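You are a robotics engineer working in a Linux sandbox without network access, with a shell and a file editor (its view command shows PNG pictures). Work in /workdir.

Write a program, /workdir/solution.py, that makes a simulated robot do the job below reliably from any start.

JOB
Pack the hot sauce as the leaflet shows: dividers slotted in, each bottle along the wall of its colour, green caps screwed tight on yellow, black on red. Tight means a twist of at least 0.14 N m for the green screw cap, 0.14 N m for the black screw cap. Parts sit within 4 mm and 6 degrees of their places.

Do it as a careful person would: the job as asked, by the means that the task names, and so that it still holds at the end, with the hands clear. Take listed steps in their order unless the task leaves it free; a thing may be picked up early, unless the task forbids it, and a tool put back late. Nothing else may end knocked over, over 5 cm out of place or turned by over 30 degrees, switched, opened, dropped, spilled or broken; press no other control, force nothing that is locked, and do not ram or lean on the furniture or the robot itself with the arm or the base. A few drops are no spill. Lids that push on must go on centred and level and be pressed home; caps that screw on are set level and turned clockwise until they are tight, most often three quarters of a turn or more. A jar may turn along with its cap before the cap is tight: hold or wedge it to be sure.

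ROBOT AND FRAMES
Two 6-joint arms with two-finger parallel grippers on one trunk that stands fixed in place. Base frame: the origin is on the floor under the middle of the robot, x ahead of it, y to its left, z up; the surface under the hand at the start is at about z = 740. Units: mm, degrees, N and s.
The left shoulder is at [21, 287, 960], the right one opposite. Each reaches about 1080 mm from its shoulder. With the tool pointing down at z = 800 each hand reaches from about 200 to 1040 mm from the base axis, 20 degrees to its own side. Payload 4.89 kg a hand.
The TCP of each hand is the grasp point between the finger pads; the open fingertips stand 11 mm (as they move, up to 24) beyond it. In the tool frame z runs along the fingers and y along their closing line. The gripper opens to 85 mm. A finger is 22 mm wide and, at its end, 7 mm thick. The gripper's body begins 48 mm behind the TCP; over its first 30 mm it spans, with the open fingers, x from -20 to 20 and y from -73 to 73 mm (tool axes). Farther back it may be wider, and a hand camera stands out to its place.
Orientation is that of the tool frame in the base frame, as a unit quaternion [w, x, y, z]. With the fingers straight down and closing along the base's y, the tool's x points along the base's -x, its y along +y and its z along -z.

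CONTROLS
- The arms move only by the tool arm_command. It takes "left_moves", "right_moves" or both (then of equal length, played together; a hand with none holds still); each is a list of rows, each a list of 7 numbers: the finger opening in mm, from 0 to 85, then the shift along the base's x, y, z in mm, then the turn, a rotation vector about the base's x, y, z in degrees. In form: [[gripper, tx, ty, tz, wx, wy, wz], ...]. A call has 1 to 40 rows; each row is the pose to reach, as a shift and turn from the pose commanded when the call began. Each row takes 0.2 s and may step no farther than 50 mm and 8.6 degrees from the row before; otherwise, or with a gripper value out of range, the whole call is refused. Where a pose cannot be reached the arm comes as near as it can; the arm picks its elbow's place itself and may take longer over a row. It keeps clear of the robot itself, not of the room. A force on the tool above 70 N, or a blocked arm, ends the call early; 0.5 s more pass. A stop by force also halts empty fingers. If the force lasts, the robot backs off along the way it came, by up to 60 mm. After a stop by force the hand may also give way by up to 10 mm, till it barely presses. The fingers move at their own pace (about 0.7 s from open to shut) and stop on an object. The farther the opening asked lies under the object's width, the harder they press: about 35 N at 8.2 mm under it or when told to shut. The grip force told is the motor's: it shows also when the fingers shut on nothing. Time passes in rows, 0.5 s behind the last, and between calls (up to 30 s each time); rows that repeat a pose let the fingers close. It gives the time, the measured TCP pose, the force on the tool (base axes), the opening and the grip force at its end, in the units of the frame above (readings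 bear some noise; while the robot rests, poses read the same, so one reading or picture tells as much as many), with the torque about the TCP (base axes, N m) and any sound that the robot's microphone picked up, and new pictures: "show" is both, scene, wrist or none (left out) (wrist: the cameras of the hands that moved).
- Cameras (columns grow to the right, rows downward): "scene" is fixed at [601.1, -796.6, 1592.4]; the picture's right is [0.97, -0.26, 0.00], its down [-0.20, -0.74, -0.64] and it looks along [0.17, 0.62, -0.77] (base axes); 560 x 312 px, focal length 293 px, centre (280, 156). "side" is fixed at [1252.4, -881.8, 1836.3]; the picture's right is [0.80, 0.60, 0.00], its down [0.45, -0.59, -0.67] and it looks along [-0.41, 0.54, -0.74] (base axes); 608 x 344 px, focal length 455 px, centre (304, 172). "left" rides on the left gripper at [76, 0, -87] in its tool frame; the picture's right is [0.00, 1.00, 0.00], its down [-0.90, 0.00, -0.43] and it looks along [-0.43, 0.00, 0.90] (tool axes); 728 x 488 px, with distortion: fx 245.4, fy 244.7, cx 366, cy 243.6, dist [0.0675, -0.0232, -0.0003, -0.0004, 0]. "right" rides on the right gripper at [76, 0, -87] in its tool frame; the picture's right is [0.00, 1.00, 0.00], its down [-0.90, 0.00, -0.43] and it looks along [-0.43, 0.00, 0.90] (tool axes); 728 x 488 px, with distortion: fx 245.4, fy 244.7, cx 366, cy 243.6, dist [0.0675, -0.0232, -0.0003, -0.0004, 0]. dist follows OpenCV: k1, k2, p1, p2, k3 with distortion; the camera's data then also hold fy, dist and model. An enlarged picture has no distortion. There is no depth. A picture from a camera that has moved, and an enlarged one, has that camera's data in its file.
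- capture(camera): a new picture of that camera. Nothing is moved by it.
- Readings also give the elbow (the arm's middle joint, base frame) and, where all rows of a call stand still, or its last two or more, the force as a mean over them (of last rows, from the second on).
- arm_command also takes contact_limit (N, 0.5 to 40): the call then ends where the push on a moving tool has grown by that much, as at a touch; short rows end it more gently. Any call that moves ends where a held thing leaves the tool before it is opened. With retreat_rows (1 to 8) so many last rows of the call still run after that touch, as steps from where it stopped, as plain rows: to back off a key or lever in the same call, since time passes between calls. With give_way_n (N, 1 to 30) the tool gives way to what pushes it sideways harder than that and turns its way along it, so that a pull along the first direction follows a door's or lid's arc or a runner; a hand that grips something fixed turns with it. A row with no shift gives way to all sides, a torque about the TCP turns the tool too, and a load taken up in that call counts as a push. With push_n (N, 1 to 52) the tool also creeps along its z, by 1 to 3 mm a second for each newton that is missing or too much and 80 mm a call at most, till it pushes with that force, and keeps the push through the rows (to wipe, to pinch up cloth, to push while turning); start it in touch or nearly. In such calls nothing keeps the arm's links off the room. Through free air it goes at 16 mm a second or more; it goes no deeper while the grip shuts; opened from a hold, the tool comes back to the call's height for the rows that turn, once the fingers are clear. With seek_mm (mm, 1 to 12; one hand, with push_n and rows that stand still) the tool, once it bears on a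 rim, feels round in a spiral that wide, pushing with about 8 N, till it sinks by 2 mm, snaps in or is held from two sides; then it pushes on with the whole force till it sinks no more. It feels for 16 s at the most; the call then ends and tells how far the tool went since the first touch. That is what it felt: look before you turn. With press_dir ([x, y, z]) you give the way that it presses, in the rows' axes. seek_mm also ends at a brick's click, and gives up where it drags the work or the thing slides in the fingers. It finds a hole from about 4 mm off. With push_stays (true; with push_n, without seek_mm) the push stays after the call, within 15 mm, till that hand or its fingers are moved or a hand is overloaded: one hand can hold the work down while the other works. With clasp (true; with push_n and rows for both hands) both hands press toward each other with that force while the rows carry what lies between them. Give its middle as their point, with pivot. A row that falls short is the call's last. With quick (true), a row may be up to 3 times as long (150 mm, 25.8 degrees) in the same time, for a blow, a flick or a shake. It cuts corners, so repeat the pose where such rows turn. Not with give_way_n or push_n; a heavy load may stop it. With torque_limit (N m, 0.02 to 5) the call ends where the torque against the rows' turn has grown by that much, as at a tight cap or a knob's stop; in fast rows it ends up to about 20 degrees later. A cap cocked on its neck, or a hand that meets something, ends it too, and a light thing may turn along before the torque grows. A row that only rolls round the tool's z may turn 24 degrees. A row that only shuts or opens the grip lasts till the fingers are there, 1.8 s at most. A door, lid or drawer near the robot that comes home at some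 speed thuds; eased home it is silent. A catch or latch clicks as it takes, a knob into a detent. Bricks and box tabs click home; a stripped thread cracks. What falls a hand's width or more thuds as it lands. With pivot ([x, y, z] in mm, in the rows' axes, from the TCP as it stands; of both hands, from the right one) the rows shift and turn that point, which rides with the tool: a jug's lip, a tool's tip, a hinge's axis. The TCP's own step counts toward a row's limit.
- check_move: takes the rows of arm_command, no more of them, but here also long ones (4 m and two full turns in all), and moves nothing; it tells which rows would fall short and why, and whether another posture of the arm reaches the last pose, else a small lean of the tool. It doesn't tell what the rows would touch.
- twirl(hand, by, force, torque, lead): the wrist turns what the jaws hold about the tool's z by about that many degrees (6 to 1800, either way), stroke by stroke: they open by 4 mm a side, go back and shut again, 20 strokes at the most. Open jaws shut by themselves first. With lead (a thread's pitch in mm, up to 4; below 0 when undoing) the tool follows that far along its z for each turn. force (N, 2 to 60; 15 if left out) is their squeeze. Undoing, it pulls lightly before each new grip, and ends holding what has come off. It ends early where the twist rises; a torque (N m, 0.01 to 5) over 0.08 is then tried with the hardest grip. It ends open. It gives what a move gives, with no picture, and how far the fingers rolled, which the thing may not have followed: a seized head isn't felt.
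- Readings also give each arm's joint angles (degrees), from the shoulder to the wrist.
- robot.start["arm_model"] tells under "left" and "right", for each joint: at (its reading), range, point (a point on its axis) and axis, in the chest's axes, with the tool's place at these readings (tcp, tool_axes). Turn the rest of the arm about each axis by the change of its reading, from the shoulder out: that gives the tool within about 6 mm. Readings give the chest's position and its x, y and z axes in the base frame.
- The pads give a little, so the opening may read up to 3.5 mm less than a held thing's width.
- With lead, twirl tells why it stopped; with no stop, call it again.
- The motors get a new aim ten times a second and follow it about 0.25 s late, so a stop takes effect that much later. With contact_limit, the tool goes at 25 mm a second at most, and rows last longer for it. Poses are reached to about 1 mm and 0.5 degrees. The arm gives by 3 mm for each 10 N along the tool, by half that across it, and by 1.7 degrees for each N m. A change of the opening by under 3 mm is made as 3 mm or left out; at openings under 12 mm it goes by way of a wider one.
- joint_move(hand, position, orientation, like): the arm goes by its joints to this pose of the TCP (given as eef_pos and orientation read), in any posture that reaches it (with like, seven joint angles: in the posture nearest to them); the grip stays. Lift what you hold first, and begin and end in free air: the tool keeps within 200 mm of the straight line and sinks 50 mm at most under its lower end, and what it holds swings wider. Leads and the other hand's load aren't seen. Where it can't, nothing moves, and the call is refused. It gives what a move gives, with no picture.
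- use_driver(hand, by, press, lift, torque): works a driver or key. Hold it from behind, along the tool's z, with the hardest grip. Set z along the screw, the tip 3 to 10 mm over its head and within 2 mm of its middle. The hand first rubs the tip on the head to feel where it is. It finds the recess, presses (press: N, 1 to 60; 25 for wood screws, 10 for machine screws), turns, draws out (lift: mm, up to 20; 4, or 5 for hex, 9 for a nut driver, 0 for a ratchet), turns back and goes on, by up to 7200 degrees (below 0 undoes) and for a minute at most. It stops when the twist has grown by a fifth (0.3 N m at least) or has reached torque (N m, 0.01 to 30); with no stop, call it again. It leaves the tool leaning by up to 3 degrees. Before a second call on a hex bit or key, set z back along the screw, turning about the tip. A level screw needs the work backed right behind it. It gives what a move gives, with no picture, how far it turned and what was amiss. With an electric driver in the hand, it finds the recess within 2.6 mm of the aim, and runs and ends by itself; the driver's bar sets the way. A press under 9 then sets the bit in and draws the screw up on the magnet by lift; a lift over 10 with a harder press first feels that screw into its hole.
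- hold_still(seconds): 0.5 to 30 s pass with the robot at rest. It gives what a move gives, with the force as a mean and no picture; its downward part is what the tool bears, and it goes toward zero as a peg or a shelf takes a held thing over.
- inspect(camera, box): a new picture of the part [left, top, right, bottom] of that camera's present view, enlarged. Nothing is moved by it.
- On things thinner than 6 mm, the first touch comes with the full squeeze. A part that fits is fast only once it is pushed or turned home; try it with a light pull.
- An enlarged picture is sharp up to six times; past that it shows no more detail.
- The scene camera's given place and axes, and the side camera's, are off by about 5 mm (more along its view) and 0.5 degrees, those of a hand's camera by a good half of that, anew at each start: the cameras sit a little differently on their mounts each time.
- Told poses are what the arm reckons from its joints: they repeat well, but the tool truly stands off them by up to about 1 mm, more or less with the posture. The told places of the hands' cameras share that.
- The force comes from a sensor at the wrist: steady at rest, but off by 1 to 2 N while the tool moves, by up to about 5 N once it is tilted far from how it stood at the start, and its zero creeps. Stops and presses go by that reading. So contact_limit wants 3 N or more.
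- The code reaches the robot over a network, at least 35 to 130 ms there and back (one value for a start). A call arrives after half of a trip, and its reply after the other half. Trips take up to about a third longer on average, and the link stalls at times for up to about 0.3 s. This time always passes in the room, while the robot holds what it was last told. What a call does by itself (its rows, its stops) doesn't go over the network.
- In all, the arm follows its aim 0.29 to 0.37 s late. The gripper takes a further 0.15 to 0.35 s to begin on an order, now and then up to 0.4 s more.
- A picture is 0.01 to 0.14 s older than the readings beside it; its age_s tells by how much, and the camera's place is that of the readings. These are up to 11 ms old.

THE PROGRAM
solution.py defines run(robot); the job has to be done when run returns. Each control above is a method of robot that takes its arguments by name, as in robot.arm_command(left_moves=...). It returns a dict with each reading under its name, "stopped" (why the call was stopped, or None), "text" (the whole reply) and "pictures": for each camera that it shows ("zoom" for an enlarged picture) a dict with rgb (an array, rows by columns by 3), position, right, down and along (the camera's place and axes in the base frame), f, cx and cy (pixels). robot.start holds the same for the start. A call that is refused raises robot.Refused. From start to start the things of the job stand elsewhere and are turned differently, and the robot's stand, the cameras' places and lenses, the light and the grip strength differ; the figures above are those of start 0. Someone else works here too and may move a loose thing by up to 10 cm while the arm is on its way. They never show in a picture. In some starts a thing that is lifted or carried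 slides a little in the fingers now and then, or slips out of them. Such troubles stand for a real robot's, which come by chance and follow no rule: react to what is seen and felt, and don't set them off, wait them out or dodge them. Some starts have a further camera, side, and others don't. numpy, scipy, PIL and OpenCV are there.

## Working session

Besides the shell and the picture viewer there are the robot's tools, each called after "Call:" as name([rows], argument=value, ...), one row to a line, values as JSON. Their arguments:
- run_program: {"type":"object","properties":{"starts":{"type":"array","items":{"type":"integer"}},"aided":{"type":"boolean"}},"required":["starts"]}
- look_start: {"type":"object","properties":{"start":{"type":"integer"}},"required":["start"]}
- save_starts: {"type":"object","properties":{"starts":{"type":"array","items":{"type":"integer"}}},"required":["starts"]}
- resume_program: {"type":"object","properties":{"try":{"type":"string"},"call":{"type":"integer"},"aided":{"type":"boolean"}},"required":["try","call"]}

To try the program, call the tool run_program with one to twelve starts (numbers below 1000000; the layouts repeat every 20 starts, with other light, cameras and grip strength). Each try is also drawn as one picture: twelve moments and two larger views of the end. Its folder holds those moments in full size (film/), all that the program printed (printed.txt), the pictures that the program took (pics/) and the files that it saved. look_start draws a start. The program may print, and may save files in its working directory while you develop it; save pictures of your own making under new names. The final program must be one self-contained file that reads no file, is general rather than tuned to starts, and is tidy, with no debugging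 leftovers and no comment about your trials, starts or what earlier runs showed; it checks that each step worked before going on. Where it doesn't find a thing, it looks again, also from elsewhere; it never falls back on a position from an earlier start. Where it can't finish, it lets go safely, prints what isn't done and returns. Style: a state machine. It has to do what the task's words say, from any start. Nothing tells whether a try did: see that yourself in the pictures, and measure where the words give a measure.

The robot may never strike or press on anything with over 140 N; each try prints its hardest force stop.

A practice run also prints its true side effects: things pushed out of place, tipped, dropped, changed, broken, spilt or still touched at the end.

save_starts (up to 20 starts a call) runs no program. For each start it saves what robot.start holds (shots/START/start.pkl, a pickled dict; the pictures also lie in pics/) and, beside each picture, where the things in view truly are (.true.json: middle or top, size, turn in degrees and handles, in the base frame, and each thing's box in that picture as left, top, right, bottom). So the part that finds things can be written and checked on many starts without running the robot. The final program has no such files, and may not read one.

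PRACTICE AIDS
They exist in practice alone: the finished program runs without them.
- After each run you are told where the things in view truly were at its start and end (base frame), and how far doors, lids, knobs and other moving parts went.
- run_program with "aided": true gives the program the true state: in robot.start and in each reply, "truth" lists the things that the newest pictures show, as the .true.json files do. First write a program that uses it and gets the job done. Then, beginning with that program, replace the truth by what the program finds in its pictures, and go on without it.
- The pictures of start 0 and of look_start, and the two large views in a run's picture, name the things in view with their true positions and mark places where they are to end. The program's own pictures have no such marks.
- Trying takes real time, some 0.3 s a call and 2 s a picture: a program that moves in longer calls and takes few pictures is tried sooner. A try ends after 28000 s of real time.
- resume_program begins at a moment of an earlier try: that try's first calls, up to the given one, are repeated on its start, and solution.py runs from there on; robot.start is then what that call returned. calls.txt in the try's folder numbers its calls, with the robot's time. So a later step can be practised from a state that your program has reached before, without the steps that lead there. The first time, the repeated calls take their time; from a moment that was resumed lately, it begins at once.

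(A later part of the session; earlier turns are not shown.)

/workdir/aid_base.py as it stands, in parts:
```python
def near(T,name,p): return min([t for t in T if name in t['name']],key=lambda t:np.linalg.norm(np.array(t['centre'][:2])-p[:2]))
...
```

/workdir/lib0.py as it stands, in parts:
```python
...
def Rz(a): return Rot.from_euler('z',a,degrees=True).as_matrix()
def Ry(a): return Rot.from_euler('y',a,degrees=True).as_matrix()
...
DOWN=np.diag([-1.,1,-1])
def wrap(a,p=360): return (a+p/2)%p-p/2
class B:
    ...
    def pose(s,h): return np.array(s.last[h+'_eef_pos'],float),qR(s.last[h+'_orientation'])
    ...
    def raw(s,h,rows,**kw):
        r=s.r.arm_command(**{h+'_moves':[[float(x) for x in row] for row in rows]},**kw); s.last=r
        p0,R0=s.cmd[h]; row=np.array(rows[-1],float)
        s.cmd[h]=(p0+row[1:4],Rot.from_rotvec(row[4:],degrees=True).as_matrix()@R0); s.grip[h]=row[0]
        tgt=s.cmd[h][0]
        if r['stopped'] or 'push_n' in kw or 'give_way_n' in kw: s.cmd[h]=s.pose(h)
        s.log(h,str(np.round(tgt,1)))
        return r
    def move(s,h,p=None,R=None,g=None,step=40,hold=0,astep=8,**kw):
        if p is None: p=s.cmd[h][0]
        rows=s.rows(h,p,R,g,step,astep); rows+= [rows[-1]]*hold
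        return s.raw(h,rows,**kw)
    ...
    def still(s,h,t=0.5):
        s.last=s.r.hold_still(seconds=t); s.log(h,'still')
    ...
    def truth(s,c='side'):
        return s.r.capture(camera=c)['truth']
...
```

```bash
cd /workdir
cat lib0.py aid_base.py > solution.py; cat >> solution.py <<'E'
def rel(b,bp,tag=''):
    T=b.truth('right'); B_=near(T,'bottle',np.array(bp)); C_=near(T,'cap',np.array(bp)); K=near(T,'carton',np.array(bp))
    print('   ##',tag,'B',B_['centre'],B_['yaw'],B_['tilt'],'C',C_['centre'],C_['yaw'],C_['tilt'],C_['foot_top_z'],'rel',wrap(C_['yaw']-B_['yaw']),'K',K['centre'],K['yaw'])
def sync(b,h): b.still(h); b.cmd[h]=(b.pose(h)[0],b.cmd[h][1])
def run(robot):
    b=B(robot)
    h='right'
    c=np.array([594,19.]); ex=Rz(106)[:2,0]; ey=Rz(106)[:2,1]
    for i,(cp,bp,dirn) in enumerate([((417,-5),(584,-37),ex-ey),((443,-340),(632,-23),ex+ey),((397,-60),(555,61),-ex-ey),((554,236),(619,26),ey),((403,262),(605,75),-ex+ey)]):
        b.move(h,[*cp,1000],DOWN,g=45); sync(b,h)
        for k,z in enumerate((900,850,820,800,790,790)):
            cq=near(b.truth('right'),'cap',np.array(cp))['centre'][:2]
            if np.linalg.norm(np.array(cq)-cp)>10: print('   ## MOVED at z',b.cmd[h][0],cp,cq)
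            cp=np.array(cq)
            b.move(h,[*cp,z],hold=1)
        b.z(h,740+3+23.6,step=20)
        b.move(h,g=0,hold=1)
        b.z(h,960)
        if b.last[h+'_opening']<20: continue
        b.move(h,[*bp,960],Rz(170)@DOWN,hold=2)
        T=b.truth('right'); bp=near(T,'bottle',np.array(bp))['centre'][:2]; print(bp)
        b.move(h,[*bp,920],hold=2); rel(b,bp,'before')
        b.z(h,895,step=2,contact_limit=5)
        b.raw(h,[[0,0,0,0,0,0,-20*k] for k in range(0,16)],push_n=12,torque_limit=0.1); rel(b,bp,'first')
        b.move(h,g=38,hold=1)
        b.z(h,930); sync(b,h)
        b.move(h,[*bp,930],Rz(170)@DOWN) if False else b.raw(h,[[38,0,0,0,0,0,20*k] for k in range(1,16)])
        b.move(h,[*bp,901],hold=1)
        b.move(h,g=0)
        b.raw(h,[[0,0,0,0,0,0,-20*k] for k in range(0,9)]+[[0,0,0,0,0,0,-160-8*k] for k in range(1,16)],push_n=15,torque_limit=0.07); rel(b,bp,'second')
        d=dirn/np.linalg.norm(dirn)
        for lim,lat,depth in ((0.2,0,9),(0.2,4,9),(0.3,4,9),(0.45,6,10)):
            b.move(h,g=38,hold=1); b.z(h,930); sync(b,h)
            back=b.last[h+'_joint angles'][6]+100
            b.raw(h,[[38,0,0,0,0,0,back*k/15] for k in range(1,16)])
            bp=near(b.truth('right'),'bottle',np.array(bp))['centre'][:2]
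            b.move(h,[*bp,901],hold=1); b.move(h,g=0)
            b.raw(h,[[0,0,0,-depth/2,0,0,0],[0,0,0,-depth,0,0,0],[0,*(d*lat),-depth,0,0,0],[0,*(d*lat),-depth,0,0,0]])
            r=b.raw(h,[[0,0,0,0,0,0,-5*k] for k in range(1,21)],torque_limit=lim); rel(b,bp,f'lim {lim} lat {lat}')
        b.move(h,g=40,hold=1); sync(b,h)
        b.z(h,1000)
        b.move(h,None,DOWN); rel(b,bp,'end')
E
```

```text
(no output)
```

Call:
resume_program(try="007_start6", call=85, aided=true)

```text
start 6: the program ran to its end; ended at 780 s after 385 calls; force stops 0; side effects: none; picture: runs/011_start6/film.png
truly, at the start (base frame, mm): sauce carton middle [594.0, 19.0, 777.0], turned 106.0 degrees; long divider middle [707.0, 250.0, 776.0], turned -90.0 degrees; short divider middle [665.0, 250.0, 776.0], turned -90.0 degrees; short divider middle [623.0, 250.0, 776.0], turned -90.0 degrees; yellow sauce bottle middle [436.0, -175.0, 810.0], turned -45.0 degrees; yellow sauce bottle middle [525.0, -406.0, 810.0], turned 22.0 degrees; yellow sauce bottle middle [737.0, -7.0, 810.0], turned -106.0 degrees; red sauce bottle middle [746.0, -432.0, 810.0], turned -36.0 degrees; red sauce bottle middle [729.0, -241.0, 810.0], turned 32.0 degrees; red sauce bottle middle [535.0, -249.0, 810.0], turned 85.0 degrees; green screw cap middle [403.0, 262.0, 748.0], turned 74.0 degrees; green screw cap middle [443.0, -340.0, 748.0], turned -49.0 degrees; green screw cap middle [554.0, 236.0, 748.0], turned -141.0 degrees; black screw cap middle [417.0, -5.0, 748.0], turned -127.0 degrees; black screw cap middle [397.0, -60.0, 748.0], turned -96.0 degrees; black screw cap middle [466.0, 343.0, 748.0], turned -4.0 degrees
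truly, at the end (base frame, mm): sauce carton middle [601.0, 25.0, 777.0], turned 98.0 degrees; long divider middle [600.0, 25.0, 779.0], turned -82.0 degrees; short divider middle [603.0, -1.0, 779.0], turned 8.0 degrees; short divider middle [596.0, 50.0, 779.0], turned 8.0 degrees; yellow sauce bottle middle [632.0, -21.0, 817.0], turned 10.0 degrees; yellow sauce bottle middle [624.0, 26.0, 817.0], turned 17.0 degrees; yellow sauce bottle middle [620.0, 78.0, 817.0], turned -65.0 degrees; red sauce bottle middle [582.0, -28.0, 817.0], turned 120.0 degrees; red sauce bottle middle [575.0, 21.0, 817.0], turned 24.0 degrees; red sauce bottle middle [569.0, 73.0, 817.0], turned -134.0 degrees; green screw cap middle [620.0, 78.0, 882.0], turned 112.0 degrees; green screw cap middle [632.0, -21.0, 882.0], turned -4.0 degrees; green screw cap middle [624.0, 26.0, 882.0], turned 133.0 degrees; black screw cap middle [582.0, -28.0, 882.0], turned 19.0 degrees; black screw cap middle [569.0, 73.0, 882.0], turned 30.0 degrees; black screw cap middle [466.0, 343.0, 748.0], turned -4.0 degrees
.01] op 38.1 0.1 j6 -71.0 t 740.0 
r still at [619.2, 79.4, 929.3] F [-0.3, -0.2, -0.3] T [0.0, -0.03, -0.01] op 38.1 0.2 j6 -71.0 t 741.1 
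r [619.2  79.4 929.3] at [619.3, 79.5, 929.5] F [-0.1, 0.3, -0.8] T [-0.06, -0.02, -0.01] op 38.1 0.2 j6 -100.1 t 744.8 
r [620.  81. 901.] at [620.3, 80.2, 901.6] F [0.1, -0.2, 0.8] T [0.01, 0.0, 0.01] op 38.1 0.0 j6 -100.0 t 745.9 
r [620.  81. 901.] at [619.6, 80.9, 900.6] F [-0.5, -0.2, 0.2] T [0.03, -0.07, 0.01] op 29.0 41.0 j6 -100.0 t 747.2 
r [618.1  77.5 892. ] at [619.2, 79.0, 900.5] F [0.4, 2.8, 15.0] T [0.08, 0.03, 0.0] op 29.0 40.9 j6 -100.2 t 748.7 
r [618.1  77.5 892. ] at [619.4, 78.7, 900.4] F [1.4, 2.3, 14.8] T [-0.02, 0.02, 0.12] op 29.0 41.1 j6 -0.1 t 755.8 
   ## lim 0.3 lat 4 B [620.0, 79.0, 817.0] 28.0 0 C [619.0, 79.0, 882.0] -148.0 1 [873.0, 890.0] rel -176.0 K [601.0, 27.0, 777.0] 99.0
r [618.1  77.5 892. ] at [619.4, 78.7, 900.7] F [0.0, -0.3, -0.3] T [0.01, -0.01, -0.01] op 38.1 0.1 j6 0.0 t 757.8 
r [618.1  77.5 930. ] at [617.8, 77.6, 930.2] F [0.0, 0.2, -0.4] T [-0.05, 0.0, 0.0] op 38.1 0.0 j6 0.0 t 758.7 
r still at [617.8, 77.7, 930.2] F [-0.7, 0.1, -0.3] T [-0.03, -0.1, 0.0] op 38.1 0.0 j6 0.0 t 759.8 
r [617.8  77.7 930.2] at [617.6, 77.6, 929.9] F [0.1, -0.3, -0.4] T [0.02, 0.02, 0.0] op 38.1 0.1 j6 -100.2 t 763.4 
r [620.  79. 901.] at [620.5, 78.9, 900.8] F [-0.4, 0.2, 0.6] T [-0.06, -0.06, 0.01] op 38.1 0.1 j6 -100.2 t 764.6 
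r [620.  79. 901.] at [620.4, 78.9, 900.9] F [-0.6, -0.1, 0.6] T [-0.01, -0.05, 0.0] op 29.0 40.8 j6 -100.2 t 765.9 
r [617.1  73.8 891. ] at [618.8, 76.5, 900.5] F [0.9, 6.2, 17.5] T [0.16, -0.01, 0.06] op 29.0 41.1 j6 -100.6 t 767.4 
r [617.1  73.8 891. ] at [618.7, 75.7, 900.5] F [1.5, 5.3, 18.4] T [0.05, -0.01, 0.18] op 29.0 40.8 j6 -0.6 t 773.7 
   ## lim 0.45 lat 6 B [620.0, 77.0, 817.0] -64.0 1 C [619.0, 76.0, 882.0] 112.0 1 [873.0, 890.0] rel 176.0 K [601.0, 25.0, 777.0] 98.0
r [617.1  73.8 891. ] at [618.5, 75.7, 900.9] F [-0.4, 0.4, 0.2] T [-0.09, -0.06, 0.0] op 39.9 0.0 j6 -0.5 t 776.1 
r still at [618.5, 75.7, 900.9] F [-0.1, -0.1, 0.0] T [-0.03, -0.01, 0.01] op 39.9 0.0 j6 -0.5 t 777.1 
r [ 618.5   75.7 1000. ] at [617.1, 73.4, 990.0] F [-0.1, -0.1, -0.9] T [-0.01, -0.02, 0.0] op 39.9 0.1 j6 0.0 t 778.4 
r [ 618.5   75.7 1000. ] at [617.5, 73.9, 989.6] F [0.0, 0.0, -0.5] T [-0.01, -0.02, -0.01] op 39.9 0.1 j6 31.2 t 779.9 
   ## end B [620.0, 78.0, 817.0] -65.0 0 C [620.0, 78.0, 882.0] 112.0 0 [873.0, 890.0] rel 177.0 K [601.0, 25.0, 777.0] 98.0
```

```bash
cd /workdir; R=$(ls -d runs/* | tail -1); echo $R; cat $R/printed.txt | sed -E 's/^r \[[^]]*\] //; s/op .* j6/j6/; s/\(right hand\): //; s/; the commanded.*//; s/\.0\b//g; s/the torque grew by the amount asked/TQ/; s/ t [0-9.]+//' | grep -B2 -E "## (lim|MOVED|second)" | grep -v '^--' | awk '/## lim/{print p2; print p1; print} /## (sec|MOV)/{print p1; print} {p2=p1;p1=$0}' | cut -c1-130; grep -i -E "crack|sound|heard" $R/printed.txt | head
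```

```text
runs/011_start6
at [582.9, -36.2, 899] F [-0.2, 0.7, 1.8] T [0.1, 0, -0.02] j6 77.6 stopped in row 19 TQ
   ## second B [583, -35, 817] -37 0 C [583, -35, 882] -120 0 [873, 890] rel -83 K [594, 20, 777] 106
at [584.2, -35, 900.9] F [-2.5, -1.1, 18.9] T [-0.09, 0.16, 0.02] j6 -100 
at [584.1, -35.3, 900.9] F [0, 0, 19.5] T [-0.06, 0.01, 0.09] j6 -0.1 
   ## lim 0.2 lat 0 B [585, -35, 817] -133 0 C [584, -35, 882] 140 0 [873, 890] rel -87 K [595, 20, 777] 106
at [586.8, -32.3, 901.4] F [-3.3, -3.2, 20.3] T [-0.17, 0.2, 0] j6 -99.7 
at [587, -32.6, 901.6] F [-0.3, -0.4, 1.4] T [-0.05, -0.09, -0.03] j6 -90.3 stopped in row 3 TQ
   ## lim 0.2 lat 4 B [586, -33, 817] -136 1 C [587, -32, 882] 130 1 [873, 891] rel -94 K [595, 20, 777] 106
at [587.7, -31.5, 901.4] F [-4.2, -5.2, 20.3] T [-0.19, 0.19, -0.02] j6 -99.6 
at [587.8, -31.5, 901.7] F [-0.4, -1, 1.7] T [-0.01, -0.1, -0.03] j6 -87.5 stopped in row 4 TQ
   ## lim 0.3 lat 4 B [587, -32, 817] -140 1 C [587, -31, 882] 118 1 [873, 891] rel -102 K [595, 21, 777] 106
at [588.7, -29.2, 900.9] F [-6.7, -7.7, 22.8] T [-0.27, 0.23, 0.02] j6 -100 
at [590, -28.7, 899.3] F [-2.3, -5.3, 17.8] T [-0.22, -0.05, 0.21] j6 -0.9 
   ## lim 0.45 lat 6 B [588, -30, 817] 128 2 C [589, -29, 882] 26 2 [873, 891] rel -102 K [597, 23, 777] 106
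at [635.2, -18.8, 899.5] F [0.3, -0.1, 1] T [0.07, -0.05, -0.01] j6 76.5 stopped in row 18 TQ
   ## second B [635, -18, 817] -46 0 C [635, -18, 882] -41 0 [873, 890] rel 5 K [597, 23, 777] 106
at [636.1, -17.9, 901] F [-1.4, -1.2, 18] T [-0.05, 0.22, 0.01] j6 -100.5 
at [636.3, -17.2, 900.9] F [-0.3, -0.6, 17.7] T [-0.04, 0, 0.06] j6 -0.5 
   ## lim 0.2 lat 0 B [637, -17, 817] -142 0 C [637, -17, 882] -141 0 [873, 890] rel 1 K [597, 24, 777] 105
at [635.2, -15.9, 900.8] F [1.7, -2.8, 17.6] T [-0.15, -0.01, 0] j6 -99.4 
at [634.3, -15.9, 900.9] F [-0.1, -0.9, 1.8] T [0.02, 0, 0] j6 -79.5 stopped in row 5 TQ
   ## lim 0.2 lat 4 B [634, -16, 817] -156 0 C [634, -16, 882] -160 0 [873, 891] rel -4 K [597, 24, 777] 105
at [632.7, -16, 901] F [2, -3.3, 17.8] T [-0.16, 0.06, 0] j6 -99.7 
at [632.3, -15.5, 900.8] F [-0.3, -1.5, 17.2] T [0.01, -0.04, 0.14] j6 -0.1 
   ## lim 0.3 lat 4 B [633, -16, 817] 109 0 C [633, -15, 882] 101 0 [873, 890] rel -8 K [597, 25, 777] 105
at [630.7, -14.2, 900.8] F [4.2, -3.8, 18.6] T [-0.21, -0.13, -0.03] j6 -99.8 
at [630.4, -13.7, 900.7] F [2.6, -2.5, 18.4] T [-0.24, -0.24, 0.13] j6 -0.3 
   ## lim 0.45 lat 6 B [631, -15, 817] 16 1 C [631, -14, 882] 2 1 [873, 890] rel -14 K [596, 27, 777] 105
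at [396.6, -59.5, 820.6] F [0.2, 0.1, 0.1] T [-0.02, 0.04, 0] j6 31.2 
   ## MOVED at z [397. -60. 820.] [397. -60.] [416, -106]
at [415.9, -105.5, 800.3] F [-0.3, 0.3, 0.2] T [-0.06, -0.05, 0] j6 25.1 
   ## MOVED at z [ 416. -106.  800.] [ 416. -106.] [433, -145]
at [560.4, 69.1, 899.3] F [0.2, 0.4, 1.3] T [-0.03, -0.01, -0.02] j6 86.5 stopped in row 19 TQ
   ## second B [560, 70, 817] 82 0 C [560, 70, 882] -96 0 [873, 890] rel -178 K [596, 27, 777] 104
at [560.6, 70.4, 900.6] F [-1.9, -1.1, 18.8] T [-0.16, 0.15, -0.01] j6 -99.9 
at [561.8, 71.1, 900.6] F [0.3, -0.9, 17.5] T [-0.15, 0, 0.09] j6 -0.3 
   ## lim 0.2 lat 0 B [562, 71, 817] -12 0 C [562, 71, 881] 165 0 [873, 890] rel 177 K [596, 27, 777] 104
at [564.1, 70.1, 901] F [-6.3, 0.2, 19] T [-0.01, 0.24, 0.03] j6 -100.3 
at [563.9, 70.4, 901.4] F [-0.5, -0.5, 1.3] T [-0.12, 0.03, -0.03] j6 -92.5 stopped in row 3 TQ
   ## lim 0.2 lat 4 B [563, 71, 817] -14 1 C [564, 71, 882] 157 1 [873, 891] rel 171 K [597, 27, 777] 104
at [565.3, 70.2, 901.3] F [-5.3, -0.6, 19.5] T [0, 0.22, -0.01] j6 -100.2 
at [564.8, 70.6, 901.3] F [-0.4, -0.4, 1.9] T [-0.06, 0.08, -0.02] j6 -69.3 stopped in row 7 TQ
   ## lim 0.3 lat 4 B [564, 72, 817] -36 1 C [565, 72, 882] 128 1 [873, 891] rel 164 K [598, 27, 777] 103
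at [566.9, 71.7, 900.9] F [-7.9, -0.1, 19.6] T [-0.06, 0.28, 0.07] j6 -100.6 
at [568.4, 71.6, 899.7] F [-3.9, -0.1, 18.4] T [-0.01, 0.18, 0.17] j6 -0.6 
   ## lim 0.45 lat 6 B [568, 73, 817] -131 1 C [568, 72, 882] 33 1 [873, 890] rel 164 K [601, 27, 777] 102
at [627.7, 31.7, 898.5] F [-1, -0.6, 14.9] T [-0.04, 0, 0.03] j6 137.8 
   ## second B [628, 32, 817] 9 0 C [628, 33, 882] 173 0 [873, 890] rel 164 K [601, 27, 777] 101
at [628.6, 32.7, 901] F [-2.7, -1.7, 17.8] T [-0.04, 0.12, 0] j6 -99.6 
at [628.5, 33, 900.6] F [-1.6, 1.5, 15.3] T [0.01, 0.04, 0.09] j6 0.1 
   ## lim 0.2 lat 0 B [629, 34, 817] -52 0 C [629, 33, 882] 73 0 [873, 890] rel 125 K [602, 27, 777] 101
at [627.3, 33.1, 900.9] F [2.3, 0.4, 16.6] T [-0.04, -0.04, -0.01] j6 -99.8 
at [626.8, 33.1, 900.8] F [-0.6, -0.3, 17.3] T [0, 0.09, 0.11] j6 -0.2 
   ## lim 0.2 lat 4 B [628, 33, 817] -151 0 C [628, 34, 882] -26 0 [873, 890] rel 125 K [602, 27, 777] 101
at [626.4, 32.7, 900.6] F [1.8, 0.2, 16.6] T [0.02, -0.02, 0.02] j6 -99.8 
at [625.9, 32.3, 900.6] F [-0.3, -0.4, 16.6] T [-0.16, -0.01, 0.09] j6 -0.1 
   ## lim 0.3 lat 4 B [626, 32, 817] 109 0 C [626, 32, 882] -125 0 [873, 890] rel 126 K [602, 27, 777] 100
at [622.7, 32.1, 901.3] F [4, 1.7, 19.6] T [0.01, -0.17, 0.01] j6 -99.7 
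at [623.2, 30.7, 900.8] F [3.7, -2.2, 19.6] T [-0.13, -0.07, 0.14] j6 0.1 
   ## lim 0.45 lat 6 B [623, 30, 817] 19 1 C [623, 30, 882] 135 1 [873, 890] rel 116 K [601, 27, 777] 100
at [617.9, 82.5, 898.7] F [0, 0.1, 1.1] T [0.01, -0.06, 0] j6 85.8 stopped in row 18 TQ
   ## second B [618, 82, 817] -118 0 C [618, 82, 882] 80 0 [873, 890] rel -162 K [601, 28, 777] 100
at [618.3, 82.6, 901] F [-0.7, -0.1, 16.8] T [-0.15, 0.12, -0.02] j6 -100 
at [618.7, 82.6, 900.9] F [-1.3, 0.2, 17.5] T [0.03, 0.02, 0.14] j6 -0.1 
   ## lim 0.2 lat 0 B [619, 82, 817] 148 0 C [619, 83, 882] -20 0 [873, 890] rel -168 K [601, 28, 777] 99
at [618.7, 80.5, 900.8] F [0.1, 2.7, 16.7] T [0.02, 0.03, -0.01] j6 -100.1 
at [619.1, 79.7, 900.9] F [-0.3, 0.7, 1.8] T [0, 0.03, -0.02] j6 -70.9 stopped in row 8 TQ
   ## lim 0.2 lat 4 B [620, 81, 817] 125 0 C [619, 81, 882] -49 0 [873, 891] rel -174 K [601, 28, 777] 99
at [619.2, 79, 900.5] F [0.4, 2.8, 15] T [0.08, 0.03, 0] j6 -100.2 
at [619.4, 78.7, 900.4] F [1.4, 2.3, 14.8] T [-0.02, 0.02, 0.12] j6 -0.1 
   ## lim 0.3 lat 4 B [620, 79, 817] 28 0 C [619, 79, 882] -148 1 [873, 890] rel -176 K [601, 27, 777] 99
at [618.8, 76.5, 900.5] F [0.9, 6.2, 17.5] T [0.16, -0.01, 0.06] j6 -100.6 
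at [618.7, 75.7, 900.5] F [1.5, 5.3, 18.4] T [0.05, -0.01, 0.18] j6 -0.6 
   ## lim 0.45 lat 6 B [620, 77, 817] -64 1 C [619, 76, 882] 112 1 [873, 890] rel 176 K [601, 25, 777] 98
```

```bash
cd /workdir; df -h . | tail -1
cat lib0.py > solution.py; cat >> solution.py <<'E'
BASE={'left':np.array([60,420.]),'right':np.array([60,-420.])}
def reach(h,p):
    return np.sqrt(max(0,812**2-(p[2]+242-960)**2))+100-np.sqrt(np.sum((np.array(p[:2])-BASE[h])**2)-127**2)
def azim(h,p):
    d=np.array(p[:2])-BASE[h]; return np.degrees(np.arctan2(d[1],d[0])+(1 if h=='left' else -1)*np.arcsin(127/np.linalg.norm(d)))
def near(T,name,p):
    L=[t for t in T if name in t['name']]
    return min(L,key=lambda t:np.linalg.norm(np.array(t['centre'][:len(p)])-p)) if L else None
class D(B):
    n=0; psi={'left':0,'right':0}
    def keep(s,name,pic,r):
        s.n+=1; f=f'd{s.n:03d}_{name}'
        cv2.imwrite(f+'.jpg',pic['rgb'][:,:,::-1],[cv2.IMWRITE_JPEG_QUALITY,98,cv2.IMWRITE_JPEG_SAMPLING_FACTOR,cv2.IMWRITE_JPEG_SAMPLING_FACTOR_444])
        pickle.dump(({k:v for k,v in pic.items() if k!='rgb'},{k:v for k,v in s.last.items() if k not in('pictures','text')},r.get('truth'),{k:v for k,v in r.items() if k not in('pictures','text','truth')}),open(f+'.pkl','wb'))
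    def shot(s,h,name):
        r=s.r.capture(camera=h); s.keep(name+'_'+h,r['pictures'][h],r); s.pic=r['pictures'][h]; return r['truth']
    def zoomp(s,h,name,P):
        p,R=s.pose(h); C=p+R@[76,0,-87]; M=R@np.array([[0,1,0],[-.902,0,-.431],[-.431,0,.902]]).T
        q=(np.array(P,float)-C)@M; x=q[:,:2]/q[:,2:]; r2=(x**2).sum(1,keepdims=True); x=x*(1+.0675*r2-.0232*r2**2)*245+[366,243.6]
        lo=np.clip(x.min(0)-6,0,[700,460]); hi=np.clip(x.max(0)+6,lo+20,[728,488])
        r=s.r.inspect(camera=h,box=[int(lo[0]),int(lo[1]),int(hi[0]),int(hi[1])]); s.keep(name+'_'+h,r['pictures']['zoom'],r); return r['truth']
    def go(s,h,p,psi,g=None,hold=1):
        p0=s.cmd[h][0].copy(); a0=s.psi[h]; n=int(max(1,np.ceil(abs(psi-a0)/150)))
        for k in range(1,n+1): s.move(h,p0+(np.array(p)-p0)*k/n,Rz(a0+(psi-a0)*k/n)@DOWN,g=g,hold=hold if k==n else 0)
        s.psi[h]=psi
    def inhand(s,h,T,name,tag):
        p,R=s.pose(h); t=near(T,name,p)
        if t is None: print('@@',tag,name,'NOT SEEN op',s.last[h+'_opening']); return None
        o=(np.array(t['centre'])-p)@R
        print('@@',tag,name,'off',np.round(o,1),'tilt',t['tilt'],t['foot_top_z'],'op',s.last[h+'_opening'],s.last[h+'_grasp_force'],'t',s.last['time_s']); return o
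def box(c,r,z): return [[c[0]+a*r,c[1]+b*r,z] for a in(-1,1) for b in(-1,1)]
def rim(C):
    R=Rz(C['yaw']); return [np.array([*C['centre'][:2],811])+R@[a*88,b*63,0] for a in(-1,1) for b in(-1,1)]
def run(robot):
    b=D(robot); W=list(robot.start['truth'])
    for h in BASE: b.z(h,1130)
    for (x,t),(yl,yr) in [((520,0),(330,-140)),((520,0),(100,-380)),((780,-12),(100,-380)),((780,-12),(330,-140))]:
        for h,y in ((('left',yl),('right',yr)) if yl>200 else (('right',yr),('left',yl))):
            p=np.array([x,y,1130.])
            while reach(h,p)<0: p[0]-=10
            b.move(h,p,Ry(t)@DOWN,hold=1)
        for h in BASE: W+=b.shot(h,'survey')
    things=list({(t['name'],tuple(t['centre'])):t for t in W}.values())
    C=near(things,'carton',np.zeros(2)); c=np.array(C['centre'][:2])
    park={'left':[450,420,1100],'right':[450,-420,1100]}
    for h in BASE: b.go(h,park[h],0)
    for h in ('right','left'):
        a=azim(h,c)
        for k,da in enumerate((-140,-50,50,140)):
            psi=a+da; p=np.array([*(c+Rz(psi)[:2,0]*48),960.+(30 if k%2 else 0)])
            while reach(h,p)<5: p[:2]+=(BASE[h]-p[:2])*0.01
            if k==0: b.go(h,[*p[:2],1080],psi)
            b.go(h,p,psi,hold=2); b.zoomp(h,'calib',rim(C))
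        b.z(h,1080); b.go(h,park[h],0)
    h='left'
    divs=sorted([t for t in things if 'divider' in t['name']],key=lambda t:-t['centre'][0])
    for i,Dv in enumerate(divs):
        d=np.array(Dv['centre'][:2])
        b.z(h,990); b.go(h,[d[0]+45,d[1],990],0,g=22); b.z(h,900,hold=2); b.zoomp(h,'rack',[[d[0]+a*60,d[1]+e*95,808] for a in(-1,1) for e in(-1,1)])
        b.go(h,[*d,850],-90,hold=4); T=b.shot(h,'divover'); t=near(T,'divider',d)
        if t and np.linalg.norm(np.array(t['centre'][:2])-d)>3: print('@@ MOVED',Dv,t)
        b.z(h,812,step=25); b.move(h,g=0)
        T=b.zoomp(h,'divgrip',[[d[0]+a*25,d[1]+e*90,808] for a in(-1,1) for e in(-1,1)]); b.inhand(h,T,'divider','grip')
        b.z(h,985,step=25)
        ex=Rz(C['yaw'])[:2,0]; q=c+ex*[0,-25.5,25.5][i]; psi=wrap(C['yaw']+(0 if i==0 else 90)+90,180)-90
        p=np.array([*q,985])
        while reach(h,p)<0: p[2]-=10
        b.go(h,p,psi); b.z(h,890,hold=2)
        b.zoomp(h,'divcarton',rim(C)); p,R=b.pose(h)
        T=b.zoomp(h,'divheld',[p+R@[e*90,a*25,4] for a in(-1,1) for e in(-1,1)]); o=b.inhand(h,T,'divider','over')
        if o is None or np.linalg.norm(o)>60: b.shot(h,'lost'); print('@@',[t for t in T if 'div' in t['name']]); b.move(h,g=22); continue
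        b.go(h,[*(q-R[:2,0]*o[0]),890],psi)
        b.z(h,812 if i==0 else 837,step=4,contact_limit=8); print('@@ in at',b.last[h+'_eef_pos'][2])
        b.move(h,g=15); b.z(h,930,hold=1); b.zoomp(h,'divdone',rim(C))
    b.z(h,1050); b.go(h,park[h],0)
    h='right'; cells=[]
    bots=sorted([t for t in things if 'bottle' in t['name']],key=lambda t:t['name'])
    def approach(h,name,d,zs,psi,g,r,ztop):
        for z in zs:
            for k in range(4):
                b.go(h,[*d,z],psi,g=g,hold=3)
                T=b.zoomp(h,name.split()[-1]+'over',box(d,r,ztop)) if z==zs[-1] and k==0 else b.shot(h,name.split()[-1]+'wide')
                t=near(T,name,d)
                if t is None: t=near(b.shot(h,'seek'),name,d)
                if t is None: return None
                e=np.array(t['centre'][:2])
                if np.linalg.norm(e-d)<3: break
                print('@@ MOVED',name,d,e,'z',z); d=e; b.z(h,zs[0])
        return d
    for i,Bt in enumerate(bots):
        d=np.array(Bt['centre'][:2]); ex=Rz(C['yaw'])[:2,0]; ey=Rz(C['yaw'])[:2,1]
        if reach(h,[*d,980])<0: print('@@ far',d); continue
        b.z(h,980); d=approach(h,Bt['name'],d,(980,925),0,45,35,880)
        if d is None: continue
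        b.z(h,880+23.7-16,step=25); b.move(h,g=0); b.inhand(h,b.zoomp(h,'botgrip',box(d,25,880)+box(d,30,740)),'bottle','grip')
        p=np.array([*d,1050.])
        while reach(h,p)<0: p[:2]+=(BASE[h]-p[:2])*0.01
        b.z(h,980,step=25); b.move(h,p,step=25)
        q=c+ex*51*(i%3-1)+ey*25.5*(1 if i<3 else -1); p=np.array([*q,1050.])
        while reach(h,p)<0: p[2]-=5
        b.go(h,p,0); b.z(h,972,hold=2)
        T=b.shot(h,'botcarton'); C=near(T,'carton',c) or C; c=np.array(C['centre'][:2])
        p,R=b.pose(h); T=b.zoomp(h,'botheld',box(p,25,p[2]-8)+box(p,30,p[2]-148)); o=b.inhand(h,T,'bottle','over')
        if o is None or np.linalg.norm(o[:2])>30 or b.last[h+'_opening']<15: print('@@ lost',[t for t in b.shot(h,'lost') if 'bottle' in t['name']]); b.move(h,g=45); continue
        b.go(h,[*(q-R[:2,0]*o[0]),972],0); b.z(h,880,step=4,contact_limit=8); print('@@ in at',b.last[h+'_eef_pos'][2]); cells.append((q,Bt['name']))
        b.move(h,g=40)
    b.z(h,1000,hold=2); b.shot(h,'full'); b.z(h,1050); b.go(h,park[h],0)
    caps=sorted([t for t in things if 'cap' in t['name']],key=lambda t:t['name'])
    for Cp,(q,nm) in zip(caps,cells):
        d=np.array(Cp['centre'][:2])
        h=max(BASE,key=lambda h:min(reach(h,[*d,950]),reach(h,[*q,950])))
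        if min(reach(h,[*d,950]),reach(h,[*q,950]))<0: print('@@ far',d); continue
        u=(d-c)@Rz(C['yaw'])[:2,:2]; gap=np.abs(u)-[83,57.5]; n=Rz(C['yaw'])[:2,int(np.argmax(gap))]*np.sign(u[int(np.argmax(gap))])
        psi=0 if gap.max()>120 else wrap(np.degrees(np.arctan2(-n[1],-n[0])))
        if abs(psi)>120: psi=np.sign(psi)*100
        b.go(h,[*d,960],psi,g=45); d=approach(h,Cp['name'],d,(880,795),psi,45,30,757)
        if d is not None:
            b.z(h,766.6,step=10,contact_limit=6); b.move(h,g=0); b.inhand(h,b.zoomp(h,'capgrip',box(d,22,757)),'cap','grip')
            b.z(h,960); psi=azim(h,q)+160; b.go(h,[*q,960],psi,hold=2)
            T=b.zoomp(h,'neck',box(q,30,887)); p,R=b.pose(h); o=b.inhand(h,b.zoomp(h,'capheld',box(p,22,p[2]-10)),'cap','over')
            if o is not None and np.linalg.norm(o)<40 and b.last[h+'_opening']>20:
                q=np.array(near(T,'bottle',q)['centre'][:2]); b.go(h,[*(q-R[:2,0]*o[0]),925],psi); b.z(h,890,step=3,contact_limit=5); print('@@ on at',b.last[h+'_eef_pos'][2])
                b.raw(h,[[0,0,0,0,0,0,-20*k] for k in range(0,16)],push_n=10,torque_limit=0.15); b.psi[h]=psi-wrap(psi-150-np.degrees(np.arctan2(-b.pose(h)[1][1,0],-b.pose(h)[1][0,0])))-150; print('@@ turned',b.last[h+'_eef_pos'][2],b.last['stopped'])
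                b.move(h,g=38); b.z(h,960); b.still(h); b.cmd[h]=b.pose(h); b.zoomp(h,'capon',box(q,30,892))
            else: print('@@ lost',[t for t in b.shot(h,'lost') if 'cap' in t['name']])
        b.z(h,975); b.go(h,[450,park[h][1],1000],0,g=45)
    for h in BASE: b.z(h,1130)
    b.go('right',[620,-140,1130],0,g=85); b.shot('right','end')
E
```

```text
/dev/vda        252G  1.8G   80G   3% /
```

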